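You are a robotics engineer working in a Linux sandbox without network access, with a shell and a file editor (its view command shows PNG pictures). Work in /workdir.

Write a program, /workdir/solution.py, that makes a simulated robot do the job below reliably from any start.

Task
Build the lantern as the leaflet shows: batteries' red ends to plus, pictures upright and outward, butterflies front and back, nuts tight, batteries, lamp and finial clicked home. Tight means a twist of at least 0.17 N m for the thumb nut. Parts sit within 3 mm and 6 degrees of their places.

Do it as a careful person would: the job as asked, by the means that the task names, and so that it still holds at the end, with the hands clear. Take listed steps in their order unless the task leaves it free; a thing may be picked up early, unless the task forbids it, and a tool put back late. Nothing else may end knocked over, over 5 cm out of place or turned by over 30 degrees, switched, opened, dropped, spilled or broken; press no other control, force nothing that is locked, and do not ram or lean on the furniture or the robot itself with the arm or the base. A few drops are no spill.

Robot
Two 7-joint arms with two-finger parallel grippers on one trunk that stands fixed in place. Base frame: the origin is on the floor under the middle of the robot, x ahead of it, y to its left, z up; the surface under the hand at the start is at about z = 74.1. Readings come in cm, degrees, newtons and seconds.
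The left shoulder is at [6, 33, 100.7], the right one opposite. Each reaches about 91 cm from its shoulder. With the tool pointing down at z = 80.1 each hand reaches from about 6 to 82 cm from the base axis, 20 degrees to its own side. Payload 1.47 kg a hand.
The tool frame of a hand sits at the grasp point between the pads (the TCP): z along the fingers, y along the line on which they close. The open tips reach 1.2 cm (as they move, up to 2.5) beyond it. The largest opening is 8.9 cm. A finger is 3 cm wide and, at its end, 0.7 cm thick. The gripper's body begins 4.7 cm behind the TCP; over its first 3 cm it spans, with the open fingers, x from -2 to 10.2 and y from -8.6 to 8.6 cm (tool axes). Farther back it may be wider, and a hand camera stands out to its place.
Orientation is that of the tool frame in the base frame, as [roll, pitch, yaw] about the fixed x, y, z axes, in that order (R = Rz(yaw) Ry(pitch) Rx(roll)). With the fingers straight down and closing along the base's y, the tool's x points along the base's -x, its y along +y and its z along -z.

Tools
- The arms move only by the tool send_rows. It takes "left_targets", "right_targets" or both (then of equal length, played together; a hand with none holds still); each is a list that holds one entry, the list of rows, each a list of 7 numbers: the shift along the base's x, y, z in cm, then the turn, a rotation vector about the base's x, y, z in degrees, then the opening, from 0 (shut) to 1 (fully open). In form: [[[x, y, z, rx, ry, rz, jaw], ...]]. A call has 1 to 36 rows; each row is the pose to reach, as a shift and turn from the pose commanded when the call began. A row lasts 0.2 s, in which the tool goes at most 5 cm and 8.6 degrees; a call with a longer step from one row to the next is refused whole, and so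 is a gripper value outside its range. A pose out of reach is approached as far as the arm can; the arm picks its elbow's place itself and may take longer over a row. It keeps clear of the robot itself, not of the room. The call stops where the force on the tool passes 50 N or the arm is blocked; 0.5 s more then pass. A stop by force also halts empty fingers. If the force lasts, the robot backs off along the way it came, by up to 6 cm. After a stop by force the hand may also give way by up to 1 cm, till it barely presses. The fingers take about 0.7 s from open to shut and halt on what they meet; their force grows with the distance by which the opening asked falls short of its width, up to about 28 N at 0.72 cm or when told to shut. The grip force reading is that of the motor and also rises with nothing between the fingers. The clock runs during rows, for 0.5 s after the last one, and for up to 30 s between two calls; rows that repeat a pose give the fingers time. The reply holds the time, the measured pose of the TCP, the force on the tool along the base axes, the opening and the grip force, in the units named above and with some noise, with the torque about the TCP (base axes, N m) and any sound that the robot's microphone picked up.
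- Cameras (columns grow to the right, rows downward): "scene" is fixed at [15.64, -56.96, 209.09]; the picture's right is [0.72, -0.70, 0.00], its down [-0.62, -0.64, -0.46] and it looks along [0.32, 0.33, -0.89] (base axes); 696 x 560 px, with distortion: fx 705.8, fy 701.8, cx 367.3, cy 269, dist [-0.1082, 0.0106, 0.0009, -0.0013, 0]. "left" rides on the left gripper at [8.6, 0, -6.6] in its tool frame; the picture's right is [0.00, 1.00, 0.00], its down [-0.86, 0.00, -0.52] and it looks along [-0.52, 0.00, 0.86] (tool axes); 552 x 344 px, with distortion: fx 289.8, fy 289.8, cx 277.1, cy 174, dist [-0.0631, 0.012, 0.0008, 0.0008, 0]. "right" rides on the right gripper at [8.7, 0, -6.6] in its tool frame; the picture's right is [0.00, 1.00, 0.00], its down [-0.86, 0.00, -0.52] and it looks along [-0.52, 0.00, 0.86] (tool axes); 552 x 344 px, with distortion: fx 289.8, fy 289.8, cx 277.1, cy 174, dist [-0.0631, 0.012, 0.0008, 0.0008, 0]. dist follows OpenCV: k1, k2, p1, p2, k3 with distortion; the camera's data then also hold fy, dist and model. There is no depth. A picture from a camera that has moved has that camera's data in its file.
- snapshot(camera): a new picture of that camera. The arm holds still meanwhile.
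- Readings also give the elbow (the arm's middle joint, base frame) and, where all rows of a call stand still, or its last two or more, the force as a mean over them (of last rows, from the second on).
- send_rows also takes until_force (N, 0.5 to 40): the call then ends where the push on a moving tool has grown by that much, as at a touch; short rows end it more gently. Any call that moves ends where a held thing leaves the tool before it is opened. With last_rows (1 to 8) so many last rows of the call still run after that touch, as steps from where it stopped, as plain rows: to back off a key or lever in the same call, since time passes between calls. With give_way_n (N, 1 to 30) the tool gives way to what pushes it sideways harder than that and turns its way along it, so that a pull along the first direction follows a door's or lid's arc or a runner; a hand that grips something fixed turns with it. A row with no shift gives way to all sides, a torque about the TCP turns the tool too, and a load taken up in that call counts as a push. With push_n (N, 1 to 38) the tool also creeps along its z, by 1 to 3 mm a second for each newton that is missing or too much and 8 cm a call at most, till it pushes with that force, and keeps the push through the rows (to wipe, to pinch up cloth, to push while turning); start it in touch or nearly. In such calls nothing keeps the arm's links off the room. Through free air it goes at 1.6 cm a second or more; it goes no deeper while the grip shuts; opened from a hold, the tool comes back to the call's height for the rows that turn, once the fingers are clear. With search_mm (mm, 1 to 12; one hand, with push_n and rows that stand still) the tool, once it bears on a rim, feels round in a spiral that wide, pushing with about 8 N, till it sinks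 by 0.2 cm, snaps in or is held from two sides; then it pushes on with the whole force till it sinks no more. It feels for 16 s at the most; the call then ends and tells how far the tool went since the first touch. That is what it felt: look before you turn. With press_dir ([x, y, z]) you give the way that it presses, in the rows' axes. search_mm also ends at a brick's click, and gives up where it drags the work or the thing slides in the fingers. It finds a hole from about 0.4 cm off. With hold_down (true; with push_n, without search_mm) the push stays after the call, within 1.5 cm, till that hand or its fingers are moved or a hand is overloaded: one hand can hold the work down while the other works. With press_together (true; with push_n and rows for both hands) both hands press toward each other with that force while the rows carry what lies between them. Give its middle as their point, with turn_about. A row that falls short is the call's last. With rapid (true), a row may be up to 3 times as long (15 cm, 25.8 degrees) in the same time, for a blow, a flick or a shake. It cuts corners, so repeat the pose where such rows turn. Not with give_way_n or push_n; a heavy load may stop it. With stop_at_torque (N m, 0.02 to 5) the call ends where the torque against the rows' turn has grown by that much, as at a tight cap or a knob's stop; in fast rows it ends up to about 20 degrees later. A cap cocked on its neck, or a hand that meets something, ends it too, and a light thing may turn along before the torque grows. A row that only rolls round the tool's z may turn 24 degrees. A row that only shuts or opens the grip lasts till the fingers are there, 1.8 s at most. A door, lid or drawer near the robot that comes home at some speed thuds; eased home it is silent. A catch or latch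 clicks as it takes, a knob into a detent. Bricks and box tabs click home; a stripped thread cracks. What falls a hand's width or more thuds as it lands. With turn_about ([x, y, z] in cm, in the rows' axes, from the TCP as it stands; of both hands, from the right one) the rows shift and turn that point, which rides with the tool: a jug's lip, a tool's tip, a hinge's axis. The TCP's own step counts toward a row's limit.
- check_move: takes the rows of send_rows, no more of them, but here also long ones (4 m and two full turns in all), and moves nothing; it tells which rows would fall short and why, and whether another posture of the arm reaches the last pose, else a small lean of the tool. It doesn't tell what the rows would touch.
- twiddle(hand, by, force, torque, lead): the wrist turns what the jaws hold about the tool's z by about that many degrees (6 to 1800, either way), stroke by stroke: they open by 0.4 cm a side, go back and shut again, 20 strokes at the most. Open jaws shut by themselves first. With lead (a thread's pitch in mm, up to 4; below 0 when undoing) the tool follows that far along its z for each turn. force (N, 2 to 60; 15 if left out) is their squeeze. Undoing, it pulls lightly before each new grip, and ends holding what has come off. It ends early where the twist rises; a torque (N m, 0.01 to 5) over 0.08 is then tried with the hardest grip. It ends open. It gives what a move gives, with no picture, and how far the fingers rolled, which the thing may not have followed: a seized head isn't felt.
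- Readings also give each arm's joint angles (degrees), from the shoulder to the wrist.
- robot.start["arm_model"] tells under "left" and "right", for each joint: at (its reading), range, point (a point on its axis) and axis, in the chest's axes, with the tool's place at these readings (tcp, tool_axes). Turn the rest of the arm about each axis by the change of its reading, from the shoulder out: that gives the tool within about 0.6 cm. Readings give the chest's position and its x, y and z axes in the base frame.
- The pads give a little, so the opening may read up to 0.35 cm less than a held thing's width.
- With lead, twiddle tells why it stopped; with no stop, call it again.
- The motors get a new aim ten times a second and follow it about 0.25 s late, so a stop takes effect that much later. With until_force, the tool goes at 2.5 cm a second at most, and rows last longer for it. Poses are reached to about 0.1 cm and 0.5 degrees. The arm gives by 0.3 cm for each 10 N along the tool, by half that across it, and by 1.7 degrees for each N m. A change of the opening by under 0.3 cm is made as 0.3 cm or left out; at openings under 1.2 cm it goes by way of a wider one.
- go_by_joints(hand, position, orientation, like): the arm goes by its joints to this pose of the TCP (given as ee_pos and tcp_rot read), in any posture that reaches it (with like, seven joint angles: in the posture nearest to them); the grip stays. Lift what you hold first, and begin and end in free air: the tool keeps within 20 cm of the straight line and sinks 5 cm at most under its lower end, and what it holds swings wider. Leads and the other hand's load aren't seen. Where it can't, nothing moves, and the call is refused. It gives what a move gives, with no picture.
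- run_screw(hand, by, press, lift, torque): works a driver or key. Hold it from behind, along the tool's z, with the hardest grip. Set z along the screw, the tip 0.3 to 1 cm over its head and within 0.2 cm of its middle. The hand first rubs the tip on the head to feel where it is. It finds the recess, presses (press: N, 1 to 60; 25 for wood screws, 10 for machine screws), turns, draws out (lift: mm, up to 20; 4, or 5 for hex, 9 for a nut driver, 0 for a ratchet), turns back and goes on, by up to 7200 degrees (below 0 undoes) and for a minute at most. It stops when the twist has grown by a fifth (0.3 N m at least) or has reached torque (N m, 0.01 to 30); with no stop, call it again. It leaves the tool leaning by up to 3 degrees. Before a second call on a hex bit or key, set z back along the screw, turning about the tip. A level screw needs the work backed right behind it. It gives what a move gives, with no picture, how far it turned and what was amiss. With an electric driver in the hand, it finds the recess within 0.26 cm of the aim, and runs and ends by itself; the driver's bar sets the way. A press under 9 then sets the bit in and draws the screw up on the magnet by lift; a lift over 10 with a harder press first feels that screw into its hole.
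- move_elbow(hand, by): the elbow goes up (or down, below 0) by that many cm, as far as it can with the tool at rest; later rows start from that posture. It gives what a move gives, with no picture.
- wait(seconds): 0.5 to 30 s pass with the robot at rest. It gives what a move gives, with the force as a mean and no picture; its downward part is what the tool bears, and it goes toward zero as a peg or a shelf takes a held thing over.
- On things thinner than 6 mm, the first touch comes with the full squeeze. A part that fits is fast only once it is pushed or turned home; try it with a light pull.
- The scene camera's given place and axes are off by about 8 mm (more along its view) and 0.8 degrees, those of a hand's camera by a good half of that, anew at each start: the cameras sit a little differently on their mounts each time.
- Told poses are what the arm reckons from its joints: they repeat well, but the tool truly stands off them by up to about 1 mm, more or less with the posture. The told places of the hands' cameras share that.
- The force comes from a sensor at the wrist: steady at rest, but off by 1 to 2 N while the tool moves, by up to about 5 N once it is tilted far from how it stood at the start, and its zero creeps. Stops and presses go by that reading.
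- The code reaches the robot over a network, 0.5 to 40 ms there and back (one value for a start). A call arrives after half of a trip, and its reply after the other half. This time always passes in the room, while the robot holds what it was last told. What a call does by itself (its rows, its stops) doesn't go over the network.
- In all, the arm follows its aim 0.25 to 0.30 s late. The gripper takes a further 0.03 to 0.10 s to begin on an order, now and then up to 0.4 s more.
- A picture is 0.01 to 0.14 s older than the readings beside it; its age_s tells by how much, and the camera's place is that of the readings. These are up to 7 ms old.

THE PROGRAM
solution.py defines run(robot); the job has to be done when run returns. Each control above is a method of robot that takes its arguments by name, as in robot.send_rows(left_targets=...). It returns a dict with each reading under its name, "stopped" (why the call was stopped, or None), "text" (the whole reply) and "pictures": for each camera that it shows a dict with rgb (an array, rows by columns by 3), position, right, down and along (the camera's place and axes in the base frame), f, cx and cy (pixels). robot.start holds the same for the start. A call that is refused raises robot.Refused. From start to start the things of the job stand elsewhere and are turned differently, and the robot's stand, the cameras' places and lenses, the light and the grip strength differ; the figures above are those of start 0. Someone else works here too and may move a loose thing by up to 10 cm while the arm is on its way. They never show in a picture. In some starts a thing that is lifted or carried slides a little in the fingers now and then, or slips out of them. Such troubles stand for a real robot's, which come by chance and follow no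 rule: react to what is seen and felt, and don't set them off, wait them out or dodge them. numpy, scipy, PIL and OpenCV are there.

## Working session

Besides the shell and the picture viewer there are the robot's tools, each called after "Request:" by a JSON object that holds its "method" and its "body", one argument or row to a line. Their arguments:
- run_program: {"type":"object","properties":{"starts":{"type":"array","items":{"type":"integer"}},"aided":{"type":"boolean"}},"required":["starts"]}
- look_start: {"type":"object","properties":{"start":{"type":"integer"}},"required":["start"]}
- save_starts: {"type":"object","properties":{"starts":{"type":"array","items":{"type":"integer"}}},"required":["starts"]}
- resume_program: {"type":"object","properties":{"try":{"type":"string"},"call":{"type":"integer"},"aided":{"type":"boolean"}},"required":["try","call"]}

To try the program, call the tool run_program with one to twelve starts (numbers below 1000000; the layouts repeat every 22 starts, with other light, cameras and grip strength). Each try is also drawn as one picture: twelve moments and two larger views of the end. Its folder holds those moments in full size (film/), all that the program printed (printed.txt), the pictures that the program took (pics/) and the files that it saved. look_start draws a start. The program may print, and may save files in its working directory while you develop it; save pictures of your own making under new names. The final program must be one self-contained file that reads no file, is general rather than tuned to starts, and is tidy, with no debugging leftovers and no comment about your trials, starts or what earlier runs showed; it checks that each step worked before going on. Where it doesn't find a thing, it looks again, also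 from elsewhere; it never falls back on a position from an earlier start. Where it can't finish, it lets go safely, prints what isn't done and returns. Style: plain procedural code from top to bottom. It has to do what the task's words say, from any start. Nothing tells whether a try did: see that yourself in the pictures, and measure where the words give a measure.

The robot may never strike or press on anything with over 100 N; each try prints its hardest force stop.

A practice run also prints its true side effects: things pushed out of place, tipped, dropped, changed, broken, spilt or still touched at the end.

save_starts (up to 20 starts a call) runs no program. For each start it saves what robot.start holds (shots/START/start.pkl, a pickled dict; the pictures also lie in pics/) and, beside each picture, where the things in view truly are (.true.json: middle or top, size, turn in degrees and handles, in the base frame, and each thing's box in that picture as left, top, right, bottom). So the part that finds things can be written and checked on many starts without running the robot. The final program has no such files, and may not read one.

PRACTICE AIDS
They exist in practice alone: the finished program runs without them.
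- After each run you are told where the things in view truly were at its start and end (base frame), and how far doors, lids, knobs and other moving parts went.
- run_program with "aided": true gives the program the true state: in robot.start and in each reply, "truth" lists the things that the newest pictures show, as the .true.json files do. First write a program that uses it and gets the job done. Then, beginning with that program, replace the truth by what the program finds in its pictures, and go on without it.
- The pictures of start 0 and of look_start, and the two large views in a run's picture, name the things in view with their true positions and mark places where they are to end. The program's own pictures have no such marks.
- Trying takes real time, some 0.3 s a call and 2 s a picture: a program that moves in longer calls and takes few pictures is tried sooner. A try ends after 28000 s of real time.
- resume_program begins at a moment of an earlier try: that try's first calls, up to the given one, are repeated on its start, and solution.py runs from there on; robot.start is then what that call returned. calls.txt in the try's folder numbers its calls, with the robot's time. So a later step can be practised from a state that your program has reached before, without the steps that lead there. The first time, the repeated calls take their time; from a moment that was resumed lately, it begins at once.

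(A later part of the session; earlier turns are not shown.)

```bash
cd /workdir; cat src/55_handle.py src/60_job.py
```

```text
# ---------------------------------------------------------------- handling parts
# A hand's "load" is the plan that it carries out, with the part and the pose that it was taken from. From the moment
# that a hand reaches for a part till it has set it down, the part is "in doubt": after a trouble it is looked for anew.

def take(shop, part, plan):
    """Picks a part up, looking twice on the way whether it still lies there."""
    hand, kind, planned, others = plan["hand"], part["kind"], part["pose"], others_than(shop, part)
    note("take", kind, hand, plan["cost"], "tilt", tilt(planned @ plan["grip"]), tilt(plan["goal"] @ plan["grip"]), plan["width"], planned[:3, 3])
    shop["failed"].append(planned @ plan["grip"])
    go_to(shop, hand, backed_off(planned @ plan["grip"], 7), plan["opening"])
    shop["in doubt"] = part
    wobble = 3 if kind in PANELS and lean(planned) < 15 else 0.2
    seen = examined([look(shop, hand)], kind, planned, others, (0.1, wobble, 0.2), unseen=1)
    require(seen["quality"] > LEAST_SUPPORT, f"the {kind} was not seen in its place")
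    require(length(step_between(planned, seen["pose"]) / [1, 1, 1, 10, 10, 10]) < 1.2, f"the {kind} has moved")
    require(move(shop, hand, backed_off(seen["pose"] @ plan["grip"], 2 * plan["depth"] + 1.5), 6), "the hand met something")
    part["pose"], support = fit_pose([look(shop, hand)], KINDS[kind]["shape"], seen["pose"], [0.15, 0.15, 0.03, 0, 0, 2], screens_of(others))
    note("near", kind, seen["quality"], support, step_between(seen["pose"], part["pose"]))
    require(support > LEAST_SUPPORT, f"the {kind} was not seen between the fingers")
    tool = part["pose"] @ plan["grip"]
    move(shop, hand, tool, 2.5, until_force=6)
    require(length(step_between(tool_of(shop, hand), tool)[:3]) < 0.35, f"the fingers met something beside the {kind}")
    if finger_height(tool, plan["width"]) < points_of(part)[:, 2].min() + 0.05:
        lift(shop, hand, -0.8, 0.5, until_force=3)
    set_opening(shop, hand, 0)
    if abs(opening_of(shop, hand) + 0.1 - plan["width"]) > 0.45:
        set_opening(shop, hand, plan["opening"])
        raise RuntimeError(f"the fingers missed the {kind}")
    shop["failed"].pop()
    shop[hand]["load"], part["goal"] = {**plan, "part": part, "source": part["pose"]}, plan["goal"]
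    lift(shop, hand, 3, 6)
    require(holding(shop, hand), f"the {kind} slipped out")


def measure_load(shop, hand, view):
    """Finds how the part lies in the fingers, where it may have slid down. Returns whether it was seen there."""
    load, tool = shop[hand]["load"], view["tool"]
    kind, was, best = load["part"]["kind"], tool @ inverse(load["grip"]), LEAST_SUPPORT
    require(holding(shop, hand), f"the {kind} slipped out")
    pivot = shift(*apply(tool, (tip_depth(load["width"]) - load["depth"]) * Z)) @ turn(Z, heading(tool[:3, 1]) - 90)
    overlap = points_of({"kind": kind, "pose": was})[:, 2].max() - finger_height(tool, load["width"])
    trials = [(slide, [0.08, 0.04, 0.3, 0.3, 1.5, 1.5]) for slide in np.arange(0, np.clip(overlap - 0.5, 0.1, 2.5), 0.7)]
    for slide, spread in trials + [(0, [0.4, 0.04, 0.7, 0.5, 6, 2])]:
        pose, support = fit_pose([view], KINDS[kind]["shape"], shift(z=-slide) @ was, spread, pivot=pivot)
        if support > best:
            load["part"]["pose"], load["grip"], best = pose, inverse(pose) @ tool, support + 0.06
    note("load", kind, best - 0.06, step_between(np.eye(4), inverse(pivot) @ load["part"]["pose"] @ inverse(was) @ pivot))
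    return best > LEAST_SUPPORT


def height_over(shop, hand, goal):
    return (tool_of(shop, hand) @ inverse(shop[hand]["load"]["grip"]) - goal)[2, 3]


def lower(shop, hand, goal):
    """Lowers the load till it touches, the last bit slowly."""
    if lift(shop, hand, 0.6 - height_over(shop, hand, goal), 2, until_force=6):
        lift(shop, hand, -1.2, 0.8, until_force=5)


def let_go(shop, hand, rise):
    load = shop[hand]["load"]
    load["part"]["pose"] = tool_of(shop, hand) @ inverse(load["grip"])
    set_opening(shop, hand, load["width"] + LETTING_GO)
    shop[hand]["load"] = None
    lift(shop, hand, rise)


def set_down(shop, hand, goal):
    """Puts the load down outside the lantern, trying a little aside where it meets something too early."""
    load = shop[hand]["load"]
    go_to(shop, hand, shift(z=3) @ goal @ load["grip"])
    measure_load(shop, hand, look(shop, hand))
    for aside in np.r_[np.zeros((1, 3)), 0.25 * circle(4), 0.5 * circle(4)]:
        move(shop, hand, shift(*aside + 2 * Z) @ goal @ load["grip"], 6)
        lower(shop, hand, goal)
        require(holding(shop, hand), f"the {load['part']['kind']} slipped out")
        note("set down", height_over(shop, hand, goal))
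        if height_over(shop, hand, goal) < 0.6:
            break
    let_go(shop, hand, 5)
    load["part"]["pose"], shop["in doubt"] = shift(*aside) @ goal, None


def drag(shop, part):
    """Draws a part that cannot be pinched where it lies into the open, with the shut fingertips pressed lightly on it."""
    plan, shop["in doubt"] = drag_plan(shop, part), part
    require(plan, f"the {part['kind']} cannot be reached")
    hand, tool, way = plan
    note("drag", part["kind"], hand, tilt(tool), tool[:3, 3], way)
    go_to(shop, hand, shift(z=3) @ tool)
    require(not lift(shop, hand, -3.8, 1.5, until_force=3), f"the fingers missed the {part['kind']}")
    send(shop, hand, [np.r_[share * way, 0, 0, 0] for share in np.linspace(0, 1, 30)], push_n=4, press_dir=[0, 0, -1])
    lift(shop, hand, 3, 6)
    search(shop, part)


def free_hand(shop, hand):
    """Puts back what a hand still holds, and draws the hand up."""
    if holding(shop, hand):
        set_down(shop, hand, shop[hand]["load"]["source"])
    elif shop[hand]["load"]:
        part = shop[hand]["load"]["part"]
        let_go(shop, hand, 3)
        part["pose"] = shift(z=shop["table"] - points_of(part)[:, 2].min()) @ part["pose"]
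    elif tool_of(shop, hand)[2, 3] < shop["table"] + 18:
        move(shop, hand, backed_off(tool_of(shop, hand), 5), 6)


def persist(shop, action, *arguments):
    """Does an action. After each trouble it frees the hands, looks for the lantern and the part in doubt, and tries again."""
    for attempt in range(10):
        try:
            for hand in HANDS if attempt else ():
                free_hand(shop, hand)
            if attempt and built(shop):
                search_lantern(shop)
            if shop["in doubt"]:
                search(shop, shop["in doubt"])
            return action(shop, *arguments)
        except (RuntimeError, shop["robot"].Refused) as error:
            trouble = str(error)
            print(f"Trying again, as {trouble}.")
            note("TROUBLE", trouble)
    raise LookupError(trouble)


# ---------------------------------------------------------------- the leaflet's steps

TIGHT, SPARE = 0.2, 0.08    # N m: the twist that a nut must be felt to take, and how much more is then tried


def steps():
    """For each part in the leaflet's order: its seat in the base's frame, the turns about its z that do as well, how it
    is set down, how high over the seat it may first touch ("slack") and, if it may be pressed, the height of its top."""
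    def step(kind, seat, turns, heights, slack, **more):
        return {**PLAINLY, "kind": kind, "seat": seat, "turns": turns, "heights": heights, "slack": slack,
                "clicks": False, "part": None, **more}
    sides = (("butterfly", 0), ("tulip", 90), ("butterfly", 180), ("tulip", 270))
    return ([step("battery", shift(0, y, 2.75) @ turn(Y, 90), (0, -8, 8), (13, 2.2), 1.2, clicks=True, top=0.7)
             for y in (-1.4, 1.4)]
            + [step("lamp", shift(z=PLATE_TOP), (0, 180), (13, 2.8), 0.6, clicks=True, top=4.8),
               step("shade", shift(z=4.06), ROUND, (11, 3.5), 0.5)]
            + [step("post", shift(x, y, 1.5), SQUARE, (13.5,), 0.5) for x, y in RODS]
            + [step(kind, turn(Z, side) @ shift(0, -4.6, PLATE_TOP), [0], (13, 9.9), 6, top=8.7, ledge=ROD_TOP + 0.3, slide=5.5)
               for kind, side in sides]
            + [step("frame", shift(z=FRAME_TOP - 1), SQUARE, (4.5,), 0.5)]
            + [step("nut", shift(x, y, FRAME_TOP), ROUND, (6, 2.4), 0.75, most_tilt=3) for x, y in RODS]
            + [step("roof", shift(z=11.1), ROUND, (5, 2.4), 0.35),
               step("finial", shift(z=15.1), ROUND, (6, 2.4), 0.65, clicks=True, top=3.25)])


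def goals_of(shop, step):
    return [(shop["lantern"] @ step["seat"] @ turn(Z, angle), 0) for angle in step["turns"]]


def job_cost(shop, pose):
    """How awkward the job would be with the base at a pose. Of a round part, which is easily handed on, only the seat counts."""
    trial, total = {**shop, "things": [dict(thing) for thing in shop["things"]], "lantern": pose}, 0
    loose(trial, "base")[0].update(seat=UPRIGHT, pose=pose)
    for step in steps():
        for part in loose(trial, step["kind"])[:1]:
            if step["turns"] == ROUND:
                tool = tool_at(apply(pose, step["seat"][:3, 3] + 2 * Z), 0)
                total += 80 * all(posture_for(shop, hand, tool, shop["clutter"]) is None for hand in HANDS)
            else:
                plan = best_plan(trial, part, part["pose"], goals_of(trial, step), step)
                if not plan and step["kind"] not in PANELS:
                    plan = best_plan(trial, part, part["pose"], [(part["pose"], 10)], PLAINLY)
                total += plan["cost"] if plan else 80
            part.update(seat=step["seat"], pose=pose @ step["seat"])
    return total


def stand_base(shop):
    """Stands the base where the hands can best bring all parts to it, unless its own place is about as good."""
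    if not loose(shop, "base"):
        raise LookupError("the base was not found")
    base = loose(shop, "base")[0]
    goals = [min([shift(*place) @ turn(Z, yaw + side) for side in SQUARE], key=lambda goal: abs(step_between(base["pose"], goal)[5]))
             for place in free_places(shop, base, 11)[:3] for yaw in (0, 45)]
    plan = best_plan(shop, base, base["pose"], [(goal, job_cost(shop, goal)) for goal in goals], PLAINLY)
    if plan and plan["cost"] < job_cost(shop, base["pose"]):
        take(shop, base, plan)
        set_down(shop, plan["hand"], plan["goal"])
    calibrate_on_base(shop, base, [], 3)
    base["seat"] = UPRIGHT
    place_lantern(shop, base["pose"])


def next_move(shop, step):
    """The part to take next and its plan, and whether that is for the step's seat. If no part can go there directly,
    one is first laid nearer or on another face, or a neighbour that hems it in is moved away. The plan may be None."""
    parts, goals = loose(shop, step["kind"]), goals_of(shop, step)
    for part in parts:
        plan = best_plan(shop, part, part["pose"], goals, step)
        if plan:
            return part, plan, True
    for part in parts:
        plan = relay_plan(shop, part, goals, step)
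        if plan:
            return part, plan, False
    movable = [thing for thing in loose(shop, *PARTS) if thing["kind"] not in PANELS and thing is not parts[0]]
    for neighbour in sorted(movable, key=lambda thing: length(points_of(thing) - parts[0]["pose"][:3, 3]).min())[:3]:
        plan = best_plan(shop, neighbour, neighbour["pose"], [(stop, 0) for stop in stopovers(shop, neighbour)], PLAINLY)
        if plan and relay_plan({**shop, "things": others_than(shop, neighbour)}, parts[0], goals, step):
            return neighbour, plan, False
    return parts[0], None, False


def line_up(shop, hand, seat, heights):
    """Brings the load to these heights over its seat, measuring both in the same picture before each move."""
    load = shop[hand]["load"]
    for height in heights:
        view = look(shop, hand)
        require(measure_load(shop, hand, view), f"the {load['part']['kind']} was not seen in the fingers")
        require(measure_lantern(shop, [view]) or not lantern_sights(shop, [view]), "the lantern was not seen in its place")
        require(move(shop, hand, shift(z=height) @ shop["lantern"] @ seat @ load["grip"], 6), "the hand was stopped over the seat")


def insert(shop, hand, step, seat):
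    """Lowers the load into its seat. Where it catches, it feels for the way in or is lined up anew a little aside."""
    load, heights = shop[hand]["load"], step["heights"]
    go_to(shop, hand, shift(z=heights[0]) @ shop["lantern"] @ seat @ load["grip"])
    line_up(shop, hand, seat, heights[1:])
    for aside in np.r_[np.zeros((2, 3)), 0.15 * circle(4), 0.35 * circle(4)]:
        line_up(shop, hand, shift(*aside) @ seat, heights[-1:])
        goal = shift(z=shop["table"]) @ seat
        if step["kind"] in PANELS:
            lift(shop, hand, shop["table"] + step["ledge"] - finger_height(tool_of(shop, hand), load["width"]), 2, until_force=6)
        else:
            lower(shop, hand, goal)
            note("touch", step["kind"], height_over(shop, hand, goal))
            wiggle = np.array([0, 1, 2, 1, 0, -1, -2, -1] * 2 + [0]) * (7 if step["turns"] == ROUND else 1)
            for force, options in ((5, {"twists": wiggle}), (8, {"search_mm": 3})):
                if height_over(shop, hand, goal) > step["slack"] and holding(shop, hand):
                    push_down(shop, hand, force, **options)
                    ease_off(shop, hand)
        note("in", step["kind"], height_over(shop, hand, goal))
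        require(holding(shop, hand), f"the {step['kind']} slipped out")
        if height_over(shop, hand, goal) < step["slack"] or shop["clicked"]:
            return
        lift(shop, hand, heights[-1] - height_over(shop, hand, goal), 4)
    shop["failed"].append(load["source"] @ load["grip"])
    raise RuntimeError(f"the {step['kind']} did not go in")


def tighten(shop, hand):
    """Takes the nut higher up, so that the fingers stay off the frame, and screws it down. Returns whether it got tight."""
    load = shop[hand]["load"]
    set_opening(shop, hand, load["width"] + LETTING_GO)
    lift(shop, hand, 0.75 - finger_height(load["grip"], load["width"]))
    for _ in range(4):
        set_opening(shop, hand, 0)
        require(holding(shop, hand), "the nut came off its rod")
        if screw(shop, hand, 1800, TIGHT):
            screw(shop, hand, 20, TIGHT + SPARE)
            return True
    return False


def push_home(shop, hand, forces):
    """Pushes harder and harder till a click is heard."""
    for force in forces:
        if not shop["clicked"]:
            push_down(shop, hand, force)
            note("pushed", force, shop["clicked"])


def fetch(shop, step):
    """Brings a part into the hand the way that the step's seat needs it. Returns the hand."""
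    for _ in range(5):
        if not loose(shop, step["kind"]):
            search(shop, {"kind": step["kind"]})
        if not loose(shop, step["kind"]):
            raise LookupError(f"the {step['kind']} was not found")
        part, plan, direct = next_move(shop, step)
        misses = sum(length(points_of(part) - tool[:3, 3]).min() < 3 for tool in shop["failed"])
        if not plan or misses > 1 and drag_plan(shop, part):
            drag(shop, part)
            continue
        take(shop, part, plan)
        if direct:
            return plan["hand"]
        set_down(shop, plan["hand"], plan["goal"])
    raise RuntimeError(f"the {step['kind']} cannot be taken the way its seat needs")


def put_in(shop, step):
    """Puts a part into the step's seat, unless one has dropped into it. Returns the part and its pose on the base."""
    shop["clicked"] = False
    for part, (goal, _) in itertools.product(loose(shop, step["kind"]), goals_of(shop, step)):
        if step["kind"] != "nut" and np.all(np.abs(step_between(goal, part["pose"])) < [0.3, 0.3, 0.2 + step["clicks"], 8, 8, 8]):
            return part, inverse(shop["lantern"]) @ goal
    hand = fetch(shop, step)
    part, seat = shop[hand]["load"]["part"], inverse(shop["lantern"]) @ shop[hand]["load"]["goal"]
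    insert(shop, hand, step, seat)
    if step["clicks"]:
        push_home(shop, hand, (12, 22, 30))
    still_loose = step["kind"] == "nut" and not tighten(shop, hand)
    let_go(shop, hand, max(6, shop["table"] + ROD_TOP + 4 - tool_of(shop, hand)[2, 3]))
    if still_loose:
        raise LookupError("a nut did not get tight")
    return part, seat


def press(shop, step, forces):
    """Presses on the step's part with the shut fingertips. Returns how far its top then stands too high."""
    top, points = step["part"]["pose"][:3, 3] + (step["top"] + tip_depth(0)) * Z, obstacles(shop, step["part"])
    choices = itertools.product(HANDS, [tool_at(top, heading(shop["lantern"][:3, 0]) + yaw) for yaw in SQUARE])
    hand, tool = min(choices, key=lambda choice: pose_cost(shop, *choice, hand_boxes(0, 0), points))
    require(pose_cost(shop, hand, tool, hand_boxes(0, 0), points) < np.inf, f"the {step['kind']} cannot be pressed")
    go_to(shop, hand, shift(z=step["slack"] + 1) @ tool)
    move(shop, hand, shift(z=-0.5) @ tool, 2, until_force=5)
    push_home(shop, hand, forces)
    proud = tool_of(shop, hand)[2, 3] - tool[2, 3]
    note("pressed", step["kind"], proud)
    lift(shop, hand, max(6, shop["table"] + ROD_TOP + 4 - top[2]))
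    return proud


def looks_seated(shop, part, views):
    if not measure_lantern(shop, views):
        return False
    pose, support = fit_pose(views, *screens_of([part])[0], [0.1, 0.1, 0.3, 1, 1, 2], screens_of(others_than(shop, part)))
    note("seated", part["kind"], support, step_between(part["pose"], pose))
    return support > LEAST_SUPPORT and np.all(np.abs(step_between(part["pose"], pose)) < [0.3, 0.3, 0.3, 6, 6, 6])


def build_in(shop, step):
    """Does one step, and checks by sound, touch and sight that it has worked."""
    if not step["part"]:
        step["part"], seat = put_in(shop, step)
        step["part"]["seat"], shop["in doubt"] = seat, None
        place_lantern(shop, shop["lantern"])
    part = step["part"]
    seated = looks_seated(shop, part, [look(shop, hand_at_work(shop))])
    if step["clicks"] and not shop["clicked"]:
        require(press(shop, step, (20, 30, 38)) < 0.15 or shop["clicked"], f"the {step['kind']} did not click home")
        seated = looks_seated(shop, part, [look(shop, hand_at_work(shop))])
    if seated or looks_seated(shop, part, views_of(shop, points_of(part).mean(axis=0), 3, 24)):
        return
    if step["kind"] in PANELS and abs(press(shop, step, [10])) < 0.3:
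        return
    if not shop["clicked"] and step["kind"] != "nut":
        step["part"], part["seat"], shop["in doubt"] = None, None, part
    raise RuntimeError(f"the {step['kind']} does not sit in its place")


def withdraw(shop):
    for hand in sorted(HANDS, key=lambda hand: shop[hand]["parked"]):
        free_hand(shop, hand)
        park(shop, hand)


def build(shop, todo):
    while todo:
        checkpoint(shop, todo)
        persist(shop, build_in, todo[0])
        todo.pop(0)


def run(robot):
    shop = {"robot": robot, "reply": robot.start, "table": 74.1, "things": [], "clutter": np.zeros((0, 3)),
            "failed": [], "in doubt": None, "clicked": False}
    for hand in HANDS:
        shop[hand] = {**read_arm(robot.start, hand), "jaw": FULL_OPENING, "load": None, "parked": False,
                      "eye": {"mount": np.eye(4), "table": np.ones(3, np.float32)}}
        shop["reply"] = robot.move_elbow(hand=hand, by=12)
    todo = steps()
    try:
        persist(shop, survey)
        persist(shop, stand_base)
        build(shop, todo)
        print("The lantern is built.")
    except Exception as error:
        print(f"Giving up, as {error}. Not built in: {', '.join(step['kind'] for step in todo)}.")
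        note("GIVING UP", traceback.format_exc()[-400:])
    shop["in doubt"] = None
    try:
        persist(shop, withdraw)
    except LookupError as error:
        print(f"The hands could not be parked, as {error}.")
```

```bash
cd /workdir; cat src/40_plan.py src/45_arm.py
```

```text
# ---------------------------------------------------------------- planning
# The "shop" is a dict with the robot and its last reply, the arms, the table's height, the things that were found
# (kind, pose and, once built in, the seat in the base's frame), the low clutter that is not part of the kit, and the
# poses of the tool at which a grasp has failed.

# How a part is set down: the heights over its goal at which it is lined up, how far the tool may tilt, the ledge
# (a height over the table) that the fingers must stay over, and how far the part may slide down once it is let go.
PLAINLY = {"heights": (3,), "most_tilt": 63, "ledge": 0.0, "slide": 0.3}


def tool_at(position, yaw, pitch=0.0):
    """The tool pointing down with its camera looking towards yaw, and pitched that way."""
    return shift(*position) @ turn(Z, yaw) @ turn(Y, 180 - pitch)


HANDIEST = (41, 0)
PARKED = {hand: tool_at([36, 40 * SIDE[hand], 106], 60 * SIDE[hand]) for hand in HANDS}


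def other_hand(hand):
    return HANDS[hand == "left"]


def tilt(tool):
    return 180 - lean(tool)


def hand_boxes(narrow, wide):
    """The room that the hand takes at openings from narrow to wide, as boxes (x0, x1, y0, y1, z0, z1) for y >= 0."""
    tip, half = tip_depth(narrow), min(wide, FULL_OPENING) / 2
    return np.array([[-1.55, 1.55, narrow / 2, half + 0.75, -3, tip], [-0.8, 0.8, half, half + 1.45, -3, tip - 1],
                     [-1.5, 1.5, half, half + 2.5, -5, tip - 3.5], [-1.3, 1.3, half, min(half + 5.1, 8.6), -10, tip - 5.3],
                     [-2.2, 3.2, -1, 5.3, -15, -4.6], [-3.8, 3.8, -1, 5.3, -15, -7.9], [-5.6, 0, -1, 2, -12, -8.2],
                     [0, 10.8, -1, 1.6, -12, -6.5], [-5.5, 5.5, -1, 5.5, -28, -14]])


def gap_to_boxes(points, boxes):
    if not len(points):
        return 99.0
    points = points.T.copy()
    return np.maximum(boxes[:, ::2, None] - points, points - boxes[:, 1::2, None]).max(axis=1).min()


def hand_gap(tool, boxes, points):
    """The hand's distance from the nearest of the points."""
    local = apply(inverse(tool), points)
    local[:, 1] = np.abs(local[:, 1])
    return gap_to_boxes(local[(local[:, 1] < 13) & (np.abs(local[:, 0] - 2) < 13) & (local[:, 2] < 7)], boxes)


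def body_height(tool, boxes):
    """The height of the lowest corner of the hand, leaving out the fingers."""
    spans = boxes[2:].reshape(-1, 3, 2) * tool[2, :3, None]
    return tool[2, 3] + np.min(spans[:, 0].min(axis=1) - np.abs(spans[:, 1, 1]) + spans[:, 2].min(axis=1))


def finger_height(tool, opening):
    """The height of the lowest corner of the fingertips."""
    return tool[2, 3] + tip_depth(opening) * tool[2, 2] - 1.55 * abs(tool[2, 0])


def load_gap(kind, pose, points):
    cloud = cloud_of(KINDS[kind]["shape"])
    return gap_to_boxes(apply(inverse(pose), points), np.c_[cloud.min(axis=0), cloud.max(axis=0)].reshape(1, 6))


def forearm_gap(arm, joints, points):
    places = arm_shape(arm, joints)[0]
    links = np.r_[np.linspace(places[3], places[4], 6), places[5:]]
    near = points[points[:, 2] > links[:, 2].min() - 12]
    return length(near[:, None] - links).min() - 6.5 if len(near) else 99.0


def obstacles(shop, *left_out):
    return np.concatenate([shop["clutter"]] + [points_of(thing) for thing in others_than(shop, *left_out)])


def others_than(shop, *left_out):
    return [thing for thing in shop["things"] if not any(thing is other for other in left_out)]


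def posture_for(shop, hand, tool, points):
    """The most relaxed posture that reaches a pose with the wrist off the trunk, the table and the other arm, and the forearm
    off the points. As there may be walls, the arm stays about within the robot's width unless the tool itself is farther out."""
    for joints in postures(shop[hand], tool)[:36:6]:
        places = np.r_[arm_shape(shop[hand], joints)[0], [tool[:3, 3]]]
        narrow = np.abs(places[:4, 1]).max() < 46 and np.abs(places[4:, 1]).max() < max(44, abs(tool[1, 3]) + 6)
        apart = length(np.maximum((places[4:, :2] - PARKED[other_hand(hand)][:2, 3]) * [1, SIDE[hand]], 0)).min() > 20
        if narrow and apart and np.all(places[4:7, ::2] > [19, shop["table"] + 9]) and forearm_gap(shop[hand], joints, points) > 2:
            return joints
    return None


def pose_cost(shop, hand, tool, boxes, points):
    """How awkward and how tight a pose of the hand is; infinite where it cannot be taken."""
    if not within_reach(shop[hand], tool) or body_height(tool, boxes) < shop["table"] + 0.8:
        return np.inf
    gap = hand_gap(tool, boxes, points)
    joints = None if gap < 0.05 else posture_for(shop, hand, tool, points)
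    return np.inf if joints is None else 0.4 * strain(joints) + 1.5 / (min(gap, 3) + 0.2)


def grasps(part):
    """The ways to pinch a part as it lies, the plainest first: each with the tool in the part's frame as "grip".
    Where a slanting finger's corner would meet the table, the part is taken nearer to that corner."""
    floor, found = points_of(part)[:, 2].min(), []
    for pinch, width, deepest in KINDS[part["kind"]]["pinches"]:
        pose = part["pose"] @ pinch
        if tilt(pose) > 56 or abs(pose[2, 1]) > 0.25:
            continue
        room = max(pose[2, 3] - floor - max(0.14, (width / 2 + 1.6) * abs(pose[2, 1])), 0.2)
        for aside, least in ((0, 0.7 * deepest), (0.6, 0.7 * deepest), (1.2, 0.21), (1.5, 0.15)):
            depth = min((room - (1.55 - aside) * abs(pose[2, 0])) / -pose[2, 2], deepest)
            if depth > least:
                found.append({"grip": pinch @ shift(aside * np.sign(pose[2, 0].round(1)), 0, depth - tip_depth(width)),
                              "width": width, "depth": depth,
                              "cost": tilt(pose) / 10 + 15 * abs(pose[2, 1]) + 1.5 * aside ** 2 + width / 3 - depth})
                break
    return sorted(found, key=lambda grasp: grasp["cost"])


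def backed_off(tool, distance):
    """Where the hand comes from on its way to a grasp."""
    return shift(*distance * unit(0.7 * Z - tool[:3, 2])) @ tool


def taking_cost(shop, hand, tool, width, points):
    """How awkward it is to pinch something with the tool at a pose, and the opening with which to come."""
    unsighted = hand_gap(tool, np.array([[2, 6, -1, 1, -4, 0], [5, 9, -1, 1, -7, -3]]), points) < 0
    failures = sum(length(step_between(tool, failed) / [2, 2, 2, 25, 25, 25]) < 1 for failed in shop["failed"])
    for play, cost in ((1.6, 0), (0.7, 1)):
        boxes = hand_boxes(width, width + play)
        if hand_gap(tool, boxes, points) > 0.3 or play < 1:
            cost += pose_cost(shop, hand, tool, boxes, points)
            if cost < np.inf and all(pose_cost(shop, hand, backed_off(tool, d), boxes, points) < np.inf for d in (3, 7)):
                return cost + 2 * unsighted + 4 * failures, width + play
    return np.inf, None


def best_plan(shop, part, start, goals, how):
    """The cheapest hand, grasp and goal with which to take a part from the pose start and set it down, or None.
    The goals are (pose, cost) pairs."""
    points, best = obstacles(shop, part), {"cost": np.inf}
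    beside = points[points[:, 2] > points_of({**part, "pose": start})[:, 2].min() + 0.4]
    for grasp, hand in itertools.product(grasps({**part, "pose": start}), HANDS):
        options = [goal for goal in goals if tilt(goal[0] @ grasp["grip"]) < how["most_tilt"]]
        if not options or grasp["cost"] + min(cost for _, cost in options) + 2 > best["cost"]:
            continue
        taking, opening = taking_cost(shop, hand, start @ grasp["grip"], grasp["width"], beside)
        boxes = hand_boxes(grasp["width"], grasp["width"] + LETTING_GO)
        for goal, cost in options:
            tool = goal @ grasp["grip"]
            slide = max(shop["table"] + how["ledge"] - finger_height(tool, grasp["width"]), 0)
            cost += grasp["cost"] + taking + tilt(tool) / 20 + 0.5 * shop[hand]["parked"]
            if cost + 1 < best["cost"] and slide < how["slide"]:
                cost += pose_cost(shop, hand, shift(z=slide) @ tool, boxes, points)
                if cost < best["cost"] and pose_cost(shop, hand, shift(z=how["heights"][0]) @ tool, boxes, points) < np.inf:
                    best = {**grasp, "cost": cost, "hand": hand, "opening": opening, "goal": goal}
    return best if best["cost"] < np.inf else None


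def free_places(shop, part, radius):
    """Places on the table, well apart, with nothing else within radius: the handiest for both arms first."""
    points, chosen = obstacles(shop, part)[::2, :2], []
    places = np.array(list(itertools.product(np.arange(28, 62, 2), np.arange(-30, 31, 2), [shop["table"]])))
    gaps = np.array([length(points - place[:2]).min() for place in places]) - radius
    for index in np.argsort(length(places[:, :2] - HANDIEST) - 1.5 * np.minimum(gaps, 5)):
        if gaps[index] > 0 and all(length(places[index] - other) > 7 for other in chosen):
            chosen.append(places[index])
    return chosen


def stopovers(shop, part):
    """Poses in which a part can be left on a free part of the table."""
    places = free_places(shop, part, length(np.ptp(cloud_of(KINDS[part["kind"]]["shape"]), axis=0)) / 2 + 3)[:4]
    poses = [turn(Z, yaw) @ rest for _, rest, period, twists in rests_of(part["kind"], True) if rest is not IN_RACK
             for yaw in (range(0, 360, 45) if period or len(twists) > 1 else [0])]
    return [shift(*place) @ pose for place in places for pose in poses]


def relay_plan(shop, part, goals, how):
    """The first leg of a part's way to one of the goals by one or two stopovers, or None."""
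    stops = stopovers(shop, part)
    for manner in (how, PLAINLY):
        onward = [best_plan(shop, part, stop, goals, manner) for stop in stops]
        goals = [(stop, plan["cost"]) for stop, plan in zip(stops, onward) if plan]
        plan = best_plan(shop, part, part["pose"], goals, PLAINLY)
        if plan:
            return plan
    return None


def drag_plan(shop, part):
    """The hand, its pose with the shut fingertips on a low part, and the shift that draws the part to more room; or None."""
    cloud, points, boxes = points_of(part), obstacles(shop, part), hand_boxes(0, 0)
    if np.ptp(cloud[:, 2]) > 5:
        return None
    top = cloud.mean(axis=0)
    top[2] = cloud[length(cloud[:, :2] - top[:2]) < 1.3, 2].max()
    near = points[length(points - top) < 25, None, :2]

    def crowding(way):
        gaps = [length(near - (cloud[::4] + share * way)[:, :2]).min(axis=1) for share in (0.3, 0.6, 1)]
        return np.sum(np.exp(-np.array(gaps))) + length((top + way)[:2] - HANDIEST)

    tools = [tool_at(top, yaw, pitch) @ shift(-1.55 * np.sign(pitch), 0, -tip_depth(0))
             for yaw in range(0, 360, 30) for pitch in (0, -20, 20, -35, -50, -62)]
    for way in sorted((3 + 0.6 * length(np.ptp(cloud, axis=0))) * circle(16), key=crowding)[:4]:
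        choices = [(tilt(tool) / 5 + sum(pose_cost(shop, hand, shift(*offset) @ tool, boxes, points) for offset in (0 * Z, 3 * Z, way / 2, way)),
                    hand, tool) for hand in HANDS for tool in tools]
        cost, hand, tool = min(choices, key=lambda choice: choice[0])
        if cost < np.inf:
            return hand, tool, way
    return None


# ---------------------------------------------------------------- moving the arms
# A step that goes wrong raises RuntimeError, and the job then looks again and tries anew.

def tool_of(shop, hand):
    tool = shift(*shop["reply"][hand + "_ee_pos"])
    tool[:3, :3] = Rotation.from_euler("xyz", shop["reply"][hand + "_tcp_rot"], degrees=True).as_matrix()
    return tool


def joints_of(shop, hand):
    return np.array(shop["reply"][hand + "_joint angles"])


def opening_of(shop, hand):
    return shop["reply"][hand + "_opening"]


def send(shop, hand, steps, **options):
    """Plays rows of shifts and turns with the grip as it is set. Returns whether they ran to their end."""
    rows = [[*map(float, step), min(shop[hand]["jaw"] / FULL_OPENING, 1.0)] for step in steps]
    shop["reply"] = shop["robot"].send_rows(**{hand + "_targets": [rows]}, **options)
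    shop["clicked"] |= "snap" in (shop["reply"].get("heard") or "")
    return not shop["reply"]["stopped"] and "out of reach" not in shop["reply"]["text"]


def move(shop, hand, target, speed=10.0, **options):
    """Moves the tool in a straight line. Returns whether it got there."""
    while True:
        step = step_between(tool_of(shop, hand), target)
        count = int(max(length(step[:3]) / (0.2 * speed), length(step[3:]) / 7)) + 1
        arrived = send(shop, hand, [step * row / count for row in range(1, min(count, 36) + 1)], **options)
        if count <= 36 or not arrived:
            return arrived


def lift(shop, hand, height, speed=10.0, **options):
    return move(shop, hand, shift(z=height) @ tool_of(shop, hand), speed, **options)


def push_down(shop, hand, force, twists=(0,) * 5, **options):
    send(shop, hand, [[0, 0, 0, 0, 0, twist] for twist in twists], push_n=force, press_dir=[0, 0, -1], **options)


def ease_off(shop, hand):
    """Takes back the way by which the arm gives under the force on the tool."""
    send(shop, hand, [np.r_[np.multiply(shop["reply"][hand + "_force"], [0.015, 0.015, 0.03]), 0, 0, 0]])


def screw(shop, hand, angle, torque):
    """Turns what is between the fingers, and ends with them open. Returns whether the twist rose to the torque."""
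    shop["reply"] = shop["robot"].twiddle(hand=hand, by=angle, force=25, torque=torque, lead=1.0)
    shop[hand]["jaw"] = opening_of(shop, hand)
    return "rose to the torque" in shop["reply"]["text"]


def set_opening(shop, hand, opening):
    if opening != shop[hand]["jaw"]:
        shop[hand]["jaw"] = opening
        send(shop, hand, [np.zeros(6)])


def look(shop, hand):
    picture = shop["robot"].snapshot(camera=hand)["pictures"][hand]
    return make_view(picture, tool_of(shop, hand), opening_of(shop, hand), shop[hand]["eye"])


def require(condition, trouble):
    if not condition:
        raise RuntimeError(trouble)


def holding(shop, hand):
    load = shop[hand]["load"]
    return load is not None and opening_of(shop, hand) > load["width"] / 2


def free_gap(shop, hand, tool, points):
    """How far the hand and its load are from the points when the tool is at a pose."""
    opening, load = opening_of(shop, hand), shop[hand]["load"]
    gap = hand_gap(tool, hand_boxes(opening, max(opening, shop[hand]["jaw"])), points)
    return min(gap, load_gap(load["part"]["kind"], tool @ inverse(load["grip"]), points)) if load else gap


def raised(shop, hand, tool, level, points):
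    """A pose at least as high as level from which a straight, free line leads down to tool, or None."""
    rise = level - tool[2, 3]
    if rise < 0.3:
        return tool
    inward = unit((shop[hand]["points"][0] - tool[:3, 3]) * [1, 1, 0])
    enough = min(free_gap(shop, hand, tool, points) - 0.05, 0.8)
    for slope in (0, 0.25, 0.6, 1.2):
        way = [shift(*(Z + slope * inward) * height) @ tool for height in np.linspace(rise, 0, int(rise / 1.5) + 1, endpoint=False)]
        if posture_for(shop, hand, way[0], points) is not None and all(free_gap(shop, hand, pose, points) > enough for pose in way):
            return way[0]
    return None


def swing_is_free(shop, hand, start, end, points):
    """Whether the arm keeps well off the points and the table while its joints go evenly from start to end."""
    load = shop[hand]["load"]
    for joints in np.linspace(start, end, int(np.abs(end - start).max() / 5) + 8):
        tool = arm_shape(shop[hand], joints)[1]
        lowest = min(body_height(tool, hand_boxes(0, FULL_OPENING)), tool[2, 3] - 3)
        if load:
            lowest = min(lowest, points_of({**load["part"], "pose": tool @ inverse(load["grip"])})[:, 2].min())
        if min(lowest - shop["table"], free_gap(shop, hand, tool, points), forearm_gap(shop[hand], joints, points)) < 2.5:
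            return False
    return True


def swing(shop, hand, start, end, splits=3):
    """Takes the joints evenly from one posture to another. They go in pieces where the tool would stray far from a
    straight line, and with a load, which a long swing would carry too fast."""
    first, middle, last = [arm_shape(shop[hand], joints)[1] for joints in (start, (start + end) / 2, end)]
    gentle = not shop[hand]["load"] or length((last - first)[:3, 3]) < 8
    if gentle and length((middle - (first + last) / 2)[:3, 3]) < 12 and middle[2, 3] > min(first[2, 3], last[2, 3]) - 3:
        try:
            shop["reply"] = shop["robot"].go_by_joints(
                hand=hand, position=last[:3, 3].tolist(), like=end.tolist(),
                orientation=Rotation.from_matrix(last[:3, :3]).as_euler("xyz", degrees=True).tolist())
        except shop["robot"].Refused:
            require(splits > 0, "the arm could not swing across")
        else:
            require(not shop["reply"]["stopped"], "the hand was stopped on its way across")
            return
    swing(shop, hand, start, (start + end) / 2, splits - 1)
    swing(shop, hand, (start + end) / 2, end, splits - 1)


def route(shop, hand, target):
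    """A way up, across and down to a pose in free air, no higher than is needed to keep clear, or None: the poses
    and the postures between which the arm swings across."""
    arm, tool, points = shop[hand], tool_of(shop, hand), obstacles(shop, shop[hand]["load"] and shop[hand]["load"]["part"])
    for level in shop["table"] + np.arange(0, 50, 5):
        up, over = raised(shop, hand, tool, level, points), raised(shop, hand, target, level, points)
        if up is None or over is None:
            continue
        starts, end = [joints_of(shop, hand)] if up is tool else postures(arm, up), posture_for(shop, hand, over, points)
        start = starts[np.argmin(length(starts - joints_of(shop, hand)))]
        if end is not None and swing_is_free(shop, hand, start, end, points):
            return up, over, start, end
    return None


def travel(shop, hand, target):
    way, shop[hand]["parked"] = route(shop, hand, target), False
    require(way, "no free way was found")
    up, over, start, end = way
    require(np.allclose(up, tool_of(shop, hand)) or move(shop, hand, up), "the hand was stopped on its way up")
    swing(shop, hand, start, end)
    require(over is target or move(shop, hand, target), "the hand was stopped on its way down")


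def park(shop, hand):
    if not shop[hand]["parked"]:
        travel(shop, hand, PARKED[hand])
        shop[hand]["parked"] = True


def hand_at_work(shop):
    return min(HANDS, key=lambda hand: shop[hand]["parked"])


def go_to(shop, hand, target, opening=0.0):
    """Travels with one hand, once the other is out of the way. The fingers narrow before the way or widen after it."""
    park(shop, other_hand(hand))
    set_opening(shop, hand, min(opening, shop[hand]["jaw"]))
    travel(shop, hand, target)
    set_opening(shop, hand, opening)
```

```bash
cd /workdir; cat src/50_look.py; cat src/25_kinds.py
```

```text
# ---------------------------------------------------------------- looking round

TABLE_MIDDLE, TABLE_REACH = (62, -10), (38, 58)
SURVEY = ((-5, 36, -10), (-5, 58, 0), (18, 59, 0), (38, 59, 0), (42, 40, -10), (18, 36, -10))


def survey_views(shop, pitched=0):
    """Pictures of the whole table by both hands, from places given by bearing and distance from the shoulder."""
    views = []
    for hand in HANDS:
        for bearing, distance, pitch in SURVEY:
            position = shop[hand]["points"][0] + apply(turn(Z, -SIDE[hand] * bearing), [distance, 0, 4])
            go_to(shop, hand, tool_at(position, SIDE[hand] * (20 - bearing), pitch + pitched), FULL_OPENING)
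            views.append(look(shop, hand))
    return views


def viewpoints(shop, hand, point, distance):
    """Poses from which a hand's camera looks at a point from a distance: the handiest first."""
    points, boxes = obstacles(shop), hand_boxes(0, FULL_OPENING)
    tools = [tool_at(point, yaw, pitch) @ shift(0.52 * distance - 8.6, 0, 6.6 - 0.86 * distance)
             for yaw in range(0, 360, 30) for pitch in (-10, 5, 20)]
    tools = [tool for tool in tools if abs(tool[1, 3]) < max(38, abs(point[1])) and hand_gap(tool, boxes, points) > 3]
    costs = [tilt(tool) / 10 + pose_cost(shop, hand, tool, boxes, points) for tool in tools]
    return [tools[index] for index in np.argsort(costs) if costs[index] < np.inf]


def views_of(shop, point, count, distance, hands=HANDS):
    """Pictures of a point from several sides: by the hand that is at work unless only the other gets there, and from
    farther off where there is no room."""
    views = []
    for farther, hand in itertools.product((0, 6, 12), sorted(hands, key=lambda hand: shop[hand]["parked"])):
        for tool in viewpoints(shop, hand, point, distance + farther) if len(views) < count else ():
            if len(views) < count and all(tool[:3, 1] @ view["tool"][:3, 1] < 0.3 for view in views) and route(shop, hand, tool):
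                go_to(shop, hand, tool, FULL_OPENING)
                views.append(look(shop, hand))
    return views


def place_lantern(shop, pose):
    """Notes where the base stands, with all that is built on it."""
    shop["lantern"] = pose
    for thing in built(shop):
        thing["pose"] = pose @ thing["seat"]


def built(shop):
    return [thing for thing in shop["things"] if thing["seat"] is not None]


def loose(shop, *kinds):
    """The things of some kinds that are not built in, the nearest first."""
    things = [thing for thing in shop["things"] if thing["seat"] is None and thing["kind"] in kinds]
    return sorted(things, key=lambda thing: length(thing["pose"][:2, 3]))


def count_missing(shop, kind):
    return KINDS[kind]["count"] - sum(thing["kind"] == kind for thing in shop["things"])


def calibrate_on_base(shop, base, earlier_views, count):
    """Has each hand look at the base from several sides, which gives its camera's mount and the table's height."""
    heights = []
    for hand in sorted(HANDS, key=lambda hand: shop[hand]["parked"]):
        views = views_of(shop, base["pose"][:3, 3] + 3 * Z, count, 26, [hand])
        views += [view for view in earlier_views if view["mount"] is shop[hand]["eye"]["mount"]]
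        if views:
            base["pose"] = plus_side(views, calibrate(views, calibrate(views, base["pose"])))
            heights.append(base["pose"][2, 3])
    shop["table"] = np.mean(heights)


def find_missing(shop, views):
    """Adds to the shop's things those that are not known and show in the views as they were laid out."""
    for kind in KINDS:
        missing = count_missing(shop, kind)
        panels = [thing["pose"] for thing in loose(shop, *PANELS)]
        if missing and kind == "rack" and len(panels) == 4:
            centre = np.mean(panels, axis=0)
            pose = shift(*centre[:2, 3], shop["table"]) @ turn(Z, heading(centre[:, 0]))
            shop["things"].append(examined(views, kind, pose, shop["things"]))
            for panel in panels:
                panel[2, 3] = (pose @ IN_RACK)[2, 3]
        elif missing and kind != "rack":
            shop["things"] += find(views, kind, np.r_[TABLE_MIDDLE, shop["table"]], TABLE_REACH, shop["things"], missing, AS_LAID)


def apart_from_things(shop, points):
    known = np.concatenate([points_of(thing)[::3, :2] for thing in shop["things"]])
    return np.array([point for point in points if length(known - point[:2]).min() > 2]).reshape(-1, 3)


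def find_clutter(shop, views):
    """Points on whatever else lies on the table, and beyond its edge."""
    grid = np.stack(np.meshgrid(np.arange(18.0, 80), np.arange(-44.0, 52), [shop["table"] + 0.6]), -1)[:, :, 0]
    covered = cv2.morphologyEx(np.uint8(colour_map(views, "bare", grid) < 0.25), cv2.MORPH_OPEN, np.ones((3, 3), np.uint8))
    points = apart_from_things(shop, grid[covered > 0])
    shop["clutter"] = np.r_[points, points + Z]


def find_base(shop, views):
    """Finds the base, if it shows, and sets up the cameras by it. The leaflet is only sought to keep the hands off it."""
    for hand in HANDS:
        own = [view for view in views if view["mount"] is shop[hand]["eye"]["mount"]]
        shop[hand]["eye"]["table"][:] = np.median([view["image"][::8, ::8] for view in own], axis=(0, 1, 2))
        calibrate(own)
        calibrate(own)
    for base in find(views, "base", np.r_[TABLE_MIDDLE, shop["table"]], TABLE_REACH, [], 1, {**AS_LAID, "slack": (0.6, 0.2, 0.2)}):
        shop["table"] = base["pose"][2, 3]
        shop["things"] = [base] + find(views, "leaflet", np.r_[TABLE_MIDDLE, shop["table"]], TABLE_REACH, [base], 1, AS_LAID)
        calibrate_on_base(shop, base, views, 2)
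        shop["things"] = [base]


def survey(shop):
    """Finds the kit and the clutter round it, looking again from other angles while anything is missing."""
    views, shop["things"] = [], []
    for pitched in (0, 8, -6):
        views += survey_views(shop, pitched)
        if not shop["things"]:
            find_base(shop, views)
        if shop["things"]:
            find_missing(shop, views)
            find_clutter(shop, views)
        if not any(count_missing(shop, kind) for kind in KINDS):
            break
    note("found", [(thing["kind"][:3], round(float(thing["quality"]), 2)) for thing in shop["things"] if thing["quality"] < 0.4], len(shop["things"]))


def confirm(shop, thing, kind):
    """Adds a thing to the shop's as a part of a kind, if new and nearer pictures bear it out."""
    others, middle = shop["things"], points_of(thing).mean(axis=0)
    try:
        shop["things"] = others + [thing]
        views = views_of(shop, middle, 3, 22)
    finally:
        shop["things"] = others
    nearby = find(views, kind, np.r_[middle[:2], shop["table"]], (4, 4), others, 1, FALLEN)
    thing = max(nearby + [examined(views, thing["kind"], thing["pose"], others, PROPPED["slack"])], key=lambda seen: seen["quality"])
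    note("confirm", thing["kind"], thing["pose"][:3, 3], lean(thing["pose"]), thing["quality"])
    if thing["quality"] > FALLEN["least"]:
        if thing["kind"] == "panel's back":
            thing["pose"] = min(thing["pose"], thing["pose"] @ tipped(180, 8.7, 0), key=lambda pose: corner_fullness(views, pose))
        shop["things"].append({**thing, "kind": kind})


def find_lost(shop, views, middle, reach):
    """Looks in the views for the parts that are missing or have left their places."""
    for thing in loose(shop, *PARTS):
        if colour_support(views, *screens_of([thing])[0], screens_of(others_than(shop, thing)), unseen=1) < 0.15:
            note("gone", thing["kind"])
            shop["things"] = others_than(shop, thing)
    for how, kind in itertools.product((FALLEN, PROPPED), PARTS):
        if count_missing(shop, kind):
            for thing in find(views, kind, np.r_[middle[:2], shop["table"]], reach, shop["things"], 3, how):
                note("candidate", thing["kind"], how is PROPPED, thing["pose"][:3, 3], lean(thing["pose"]), thing["quality"])
                if count_missing(shop, kind):
                    confirm(shop, thing, kind)
    shop["clutter"] = apart_from_things(shop, shop["clutter"])


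def search(shop, part):
    """Looks for a part: first where it was last known, if anywhere, and where it was going, then over the whole table."""
    kind, last = part["kind"], part.get("pose")
    views = [] if last is None else views_of(shop, np.r_[last[:2, 3], shop["table"] + 2], 3, 32)
    shop["things"], shop["in doubt"] = others_than(shop, part), None
    if "goal" in part:
        arrived = examined(views, kind, part["goal"], shop["things"], PROPPED["slack"])
        if arrived["quality"] > PROPPED["least"]:
            confirm(shop, arrived, kind)
    if views:
        find_lost(shop, views, last[:2, 3], (18, 18))
    for pitched in (4, -6):
        if count_missing(shop, kind):
            find_lost(shop, survey_views(shop, pitched), TABLE_MIDDLE, TABLE_REACH)


def lantern_sights(shop, views):
    """For each view that should show enough of them, the edges of all that is built, in the base's frame."""
    sights = []
    for view in views:
        seen = [(thing["seat"], visible_edges(view, *screens_of([thing])[0], screens_of(others_than(shop, thing)))) for thing in built(shop)]
        sights.append((view, np.concatenate([np.c_[apply(seat, edges[:, :3]), edges[:, 3:] @ seat[:3, :3].T] for seat, edges in seen])))
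    return [sight for sight in sights if len(sight[1]) >= 80]


def fit_lantern(shop, views, spread, offsets=((0, 0),)):
    """Moves the lantern to where all that is built fits the views best, seeking from these offsets. Returns the support."""
    sights, best = lantern_sights(shop, views), 0.15
    for start in [shift(x, y, shop["table"] - shop["lantern"][2, 3]) @ shop["lantern"] for x, y in offsets if sights]:
        before = [inverse(camera_of(view)) @ start for view, _ in sights]
        step, support = fit(sights, lambda step: before @ from_step(step), [spread, spread, 0.05, 0, 0, 7 * spread])
        if support > best:
            place_lantern(shop, start @ from_step(step))
            best = support
            note("lantern", support, step, len(sights[0][1]))
    return best


def measure_lantern(shop, views):
    """Finds the lantern anew, as it shifts a little while it is worked on. Returns whether it was seen."""
    return any(fit_lantern(shop, views, spread) > 0.35 for spread in (0.25, 0.8, 1.5)) or fit_lantern(shop, views, 0.4) > LEAST_SUPPORT


def search_lantern(shop):
    """Looks from several sides whether the lantern has been moved farther."""
    views = views_of(shop, shop["lantern"][:3, 3] + 4 * Z, 3, 36)
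    fit_lantern(shop, views, 1.2, itertools.product(range(-12, 13, 2), repeat=2))
    measure_lantern(shop, views)


def tipped(angle, middle, height, axis=Y):
    """The pose of a part that has tipped by an angle, with the point middle on its z at a height over the origin."""
    return shift(z=height) @ turn(axis, angle) @ shift(z=-middle)


def pinches(middle, width, depth, headings, slants):
    """Ways to pinch a part round the origin of the pose middle, coming down its z or slanting about the line on
    which the fingers close. The tips go as far as depth past that point."""
    return [(middle @ turn(Z, around) @ turn(Y, 180 + slant), width, depth)
            for around in headings for slant in sorted({sign * slant for slant in slants for sign in (1, -1)})]


UPRIGHT, IN_RACK = np.eye(4), shift(z=0.6)
ROUND, SQUARE = range(0, 360, 15), range(0, 360, 90)
SLANTS = (0, 10, 20, 28, 35, 45)
PANELS = ("butterfly", "tulip")
PANEL_PINCHES = (pinches(shift(z=8.1), 7.8, 0.6, (90, 270), SLANTS + (55, 62)) + pinches(shift(z=8.35), 7.8, 0.35, (90, 270), SLANTS)
                 + sum((pinches(shift(z=z), 7.8, 0.6, (90, 270), (50, 70, 90, 110, 130)) for z in (1.7, 4.35, 7)), []))

# For each kind: its shape, how many there are, the ways to pinch it, the ways it may rest, and more of them after a
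# fall. A rest is a pose, the turn after which the colours look the same, and the twists that only the edges tell apart.
# "clarity" is for the kinds whose edges show less well than the others'.
KINDS = {
    "base": {"shape": base_shape(), "count": 1, "rests": [(UPRIGHT, 90, (0, 90))],
             "pinches": pinches(shift(z=2.7), 5.7, 0.7, (90, 270), [0])},
    "frame": {"shape": frame_shape(), "count": 1, "rests": [(UPRIGHT, 90, [0])],
              "pinches": sum((pinches(turn(Z, side) @ shift(0, 4.4, 0.55), 3.2, 0.4, (0, 180), SLANTS) for side in SQUARE), [])},
    "butterfly": {"shape": panel_shape(("blue", -3.3, 3.3, 7.4, 8.3), ("orange", -3, 3, 4.2, 6.8)), "count": 2, "clarity": 0.85,
                  "rests": [(IN_RACK, 180, (0, 180))], "falls": [(tipped(-90, 6, 0.15, X), 360, [0])], "pinches": PANEL_PINCHES},
    "tulip": {"shape": panel_shape(("crimson", -1.7, 1.7, 4.6, 7.4)), "count": 2, "clarity": 0.85,
              "rests": [(IN_RACK, 0, range(0, 360, 24))], "falls": [(tipped(-90, 6, 0.15, X), 0, range(0, 360, 24))],
              "pinches": PANEL_PINCHES},
    "panel's back": {"shape": block("paper", -3.9, 3.9, -0.15, 0.15, 0, 8.7), "count": 0,
                     "rests": [], "falls": [(tipped(90, 4.35, 0.15, X), 90, (0, 90))]},
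    "rack": {"shape": rack_shape(), "count": 1},
    "leaflet": {"shape": leaflet_shape(), "count": 1, "rests": [(turn(X, -30), 360, [0])]},
    "roof": {"shape": roof_shape(), "count": 1, "rests": [(UPRIGHT, 0, [0])],
             "pinches": pinches(shift(z=3.3), 2.98, 0.6, ROUND, SLANTS[:4])},
    "lamp": {"shape": lamp_shape(), "count": 1, "rests": [(UPRIGHT, 90, (0, 90))],
             "pinches": pinches(shift(z=3.2), 2.4, 0.8, ROUND, [0]) + pinches(shift(z=1.5), 5.8, 0.8, (0, 180), SLANTS[1:])
             + pinches(shift(z=1.5), 6.3, 0.8, (90, 270), SLANTS[1:])},
    "shade": {"shape": shade_shape(), "count": 1, "rests": [(UPRIGHT, 0, [0]), (tipped(90, 2.6, 1.6), 180, [0])],
              "pinches": pinches(shift(z=4.2), 3.2, 1.2, ROUND, SLANTS + (90,))
              + pinches(shift(z=2.6) @ turn(Y, -90), 5.2, 1.2, (90, 270), SLANTS)},
    "post": {"shape": post_shape(), "count": 4, "rests": [(UPRIGHT, 0, (0, 30, 60)), (tipped(90, 4.6, 1.1), 180, [0])],
             "pinches": pinches(shift(z=8), 2.2, 1.2, SQUARE, SLANTS) + pinches(shift(z=4.6), 2.2, 1, SQUARE, (70, 90, 110))},
    "battery": {"shape": battery_shape(), "count": 2, "clarity": 0.75, "rests": [(tipped(90, 0, 0.7), 360, [0])],
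                "pinches": pinches(UPRIGHT, 1.4, 0.35, (0, 180, -8, 8, 172, 188), [90 + way * slant for slant in SLANTS for way in (-1, 1)])
                + pinches(turn(Y, -90), 5, 0.55, (90, 270), SLANTS)},
    "finial": {"shape": finial_shape(), "count": 1, "clarity": 0.65, "rests": [(UPRIGHT, 0, [0]), (tipped(84, 1.7, 1.1), 360, [0])],
               "falls": [(tipped(123, 2.1, 1.2), 360, [0]), (tipped(180, 3.25, 0), 0, [0])],
               "pinches": pinches(shift(z=2.1), 2.3, 0.9, ROUND, SLANTS + (55, 70, 90, 110, 125, 135, 145))
               + pinches(shift(z=1.65) @ turn(Y, -90), 3.3, 0.9, (90, 270), SLANTS)},
    "nut": {"shape": nut_shape(), "count": 4, "rests": [(UPRIGHT, 0, [0])],
            "falls": [(tipped(180, 1.4, 0), 0, [0]), (tipped(90, 0.9, 1.12), 180, (0, 180))],
            "pinches": pinches(shift(z=0.9), 2.24, 0.55, ROUND, SLANTS + (55, 90, 125, 135, 145, 160, 180))},
}
PARTS = [kind for kind in KINDS if "pinches" in KINDS[kind]]


def rests_of(kind, fallen):
    """A kind's rests, each after the kind whose look it then has."""
    sides = (kind, "panel's back") if kind in PANELS else (kind,)
    return [(side, *rest) for side in sides for rest in KINDS[side]["rests"] + (KINDS[side].get("falls", []) if fallen else [])]
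```

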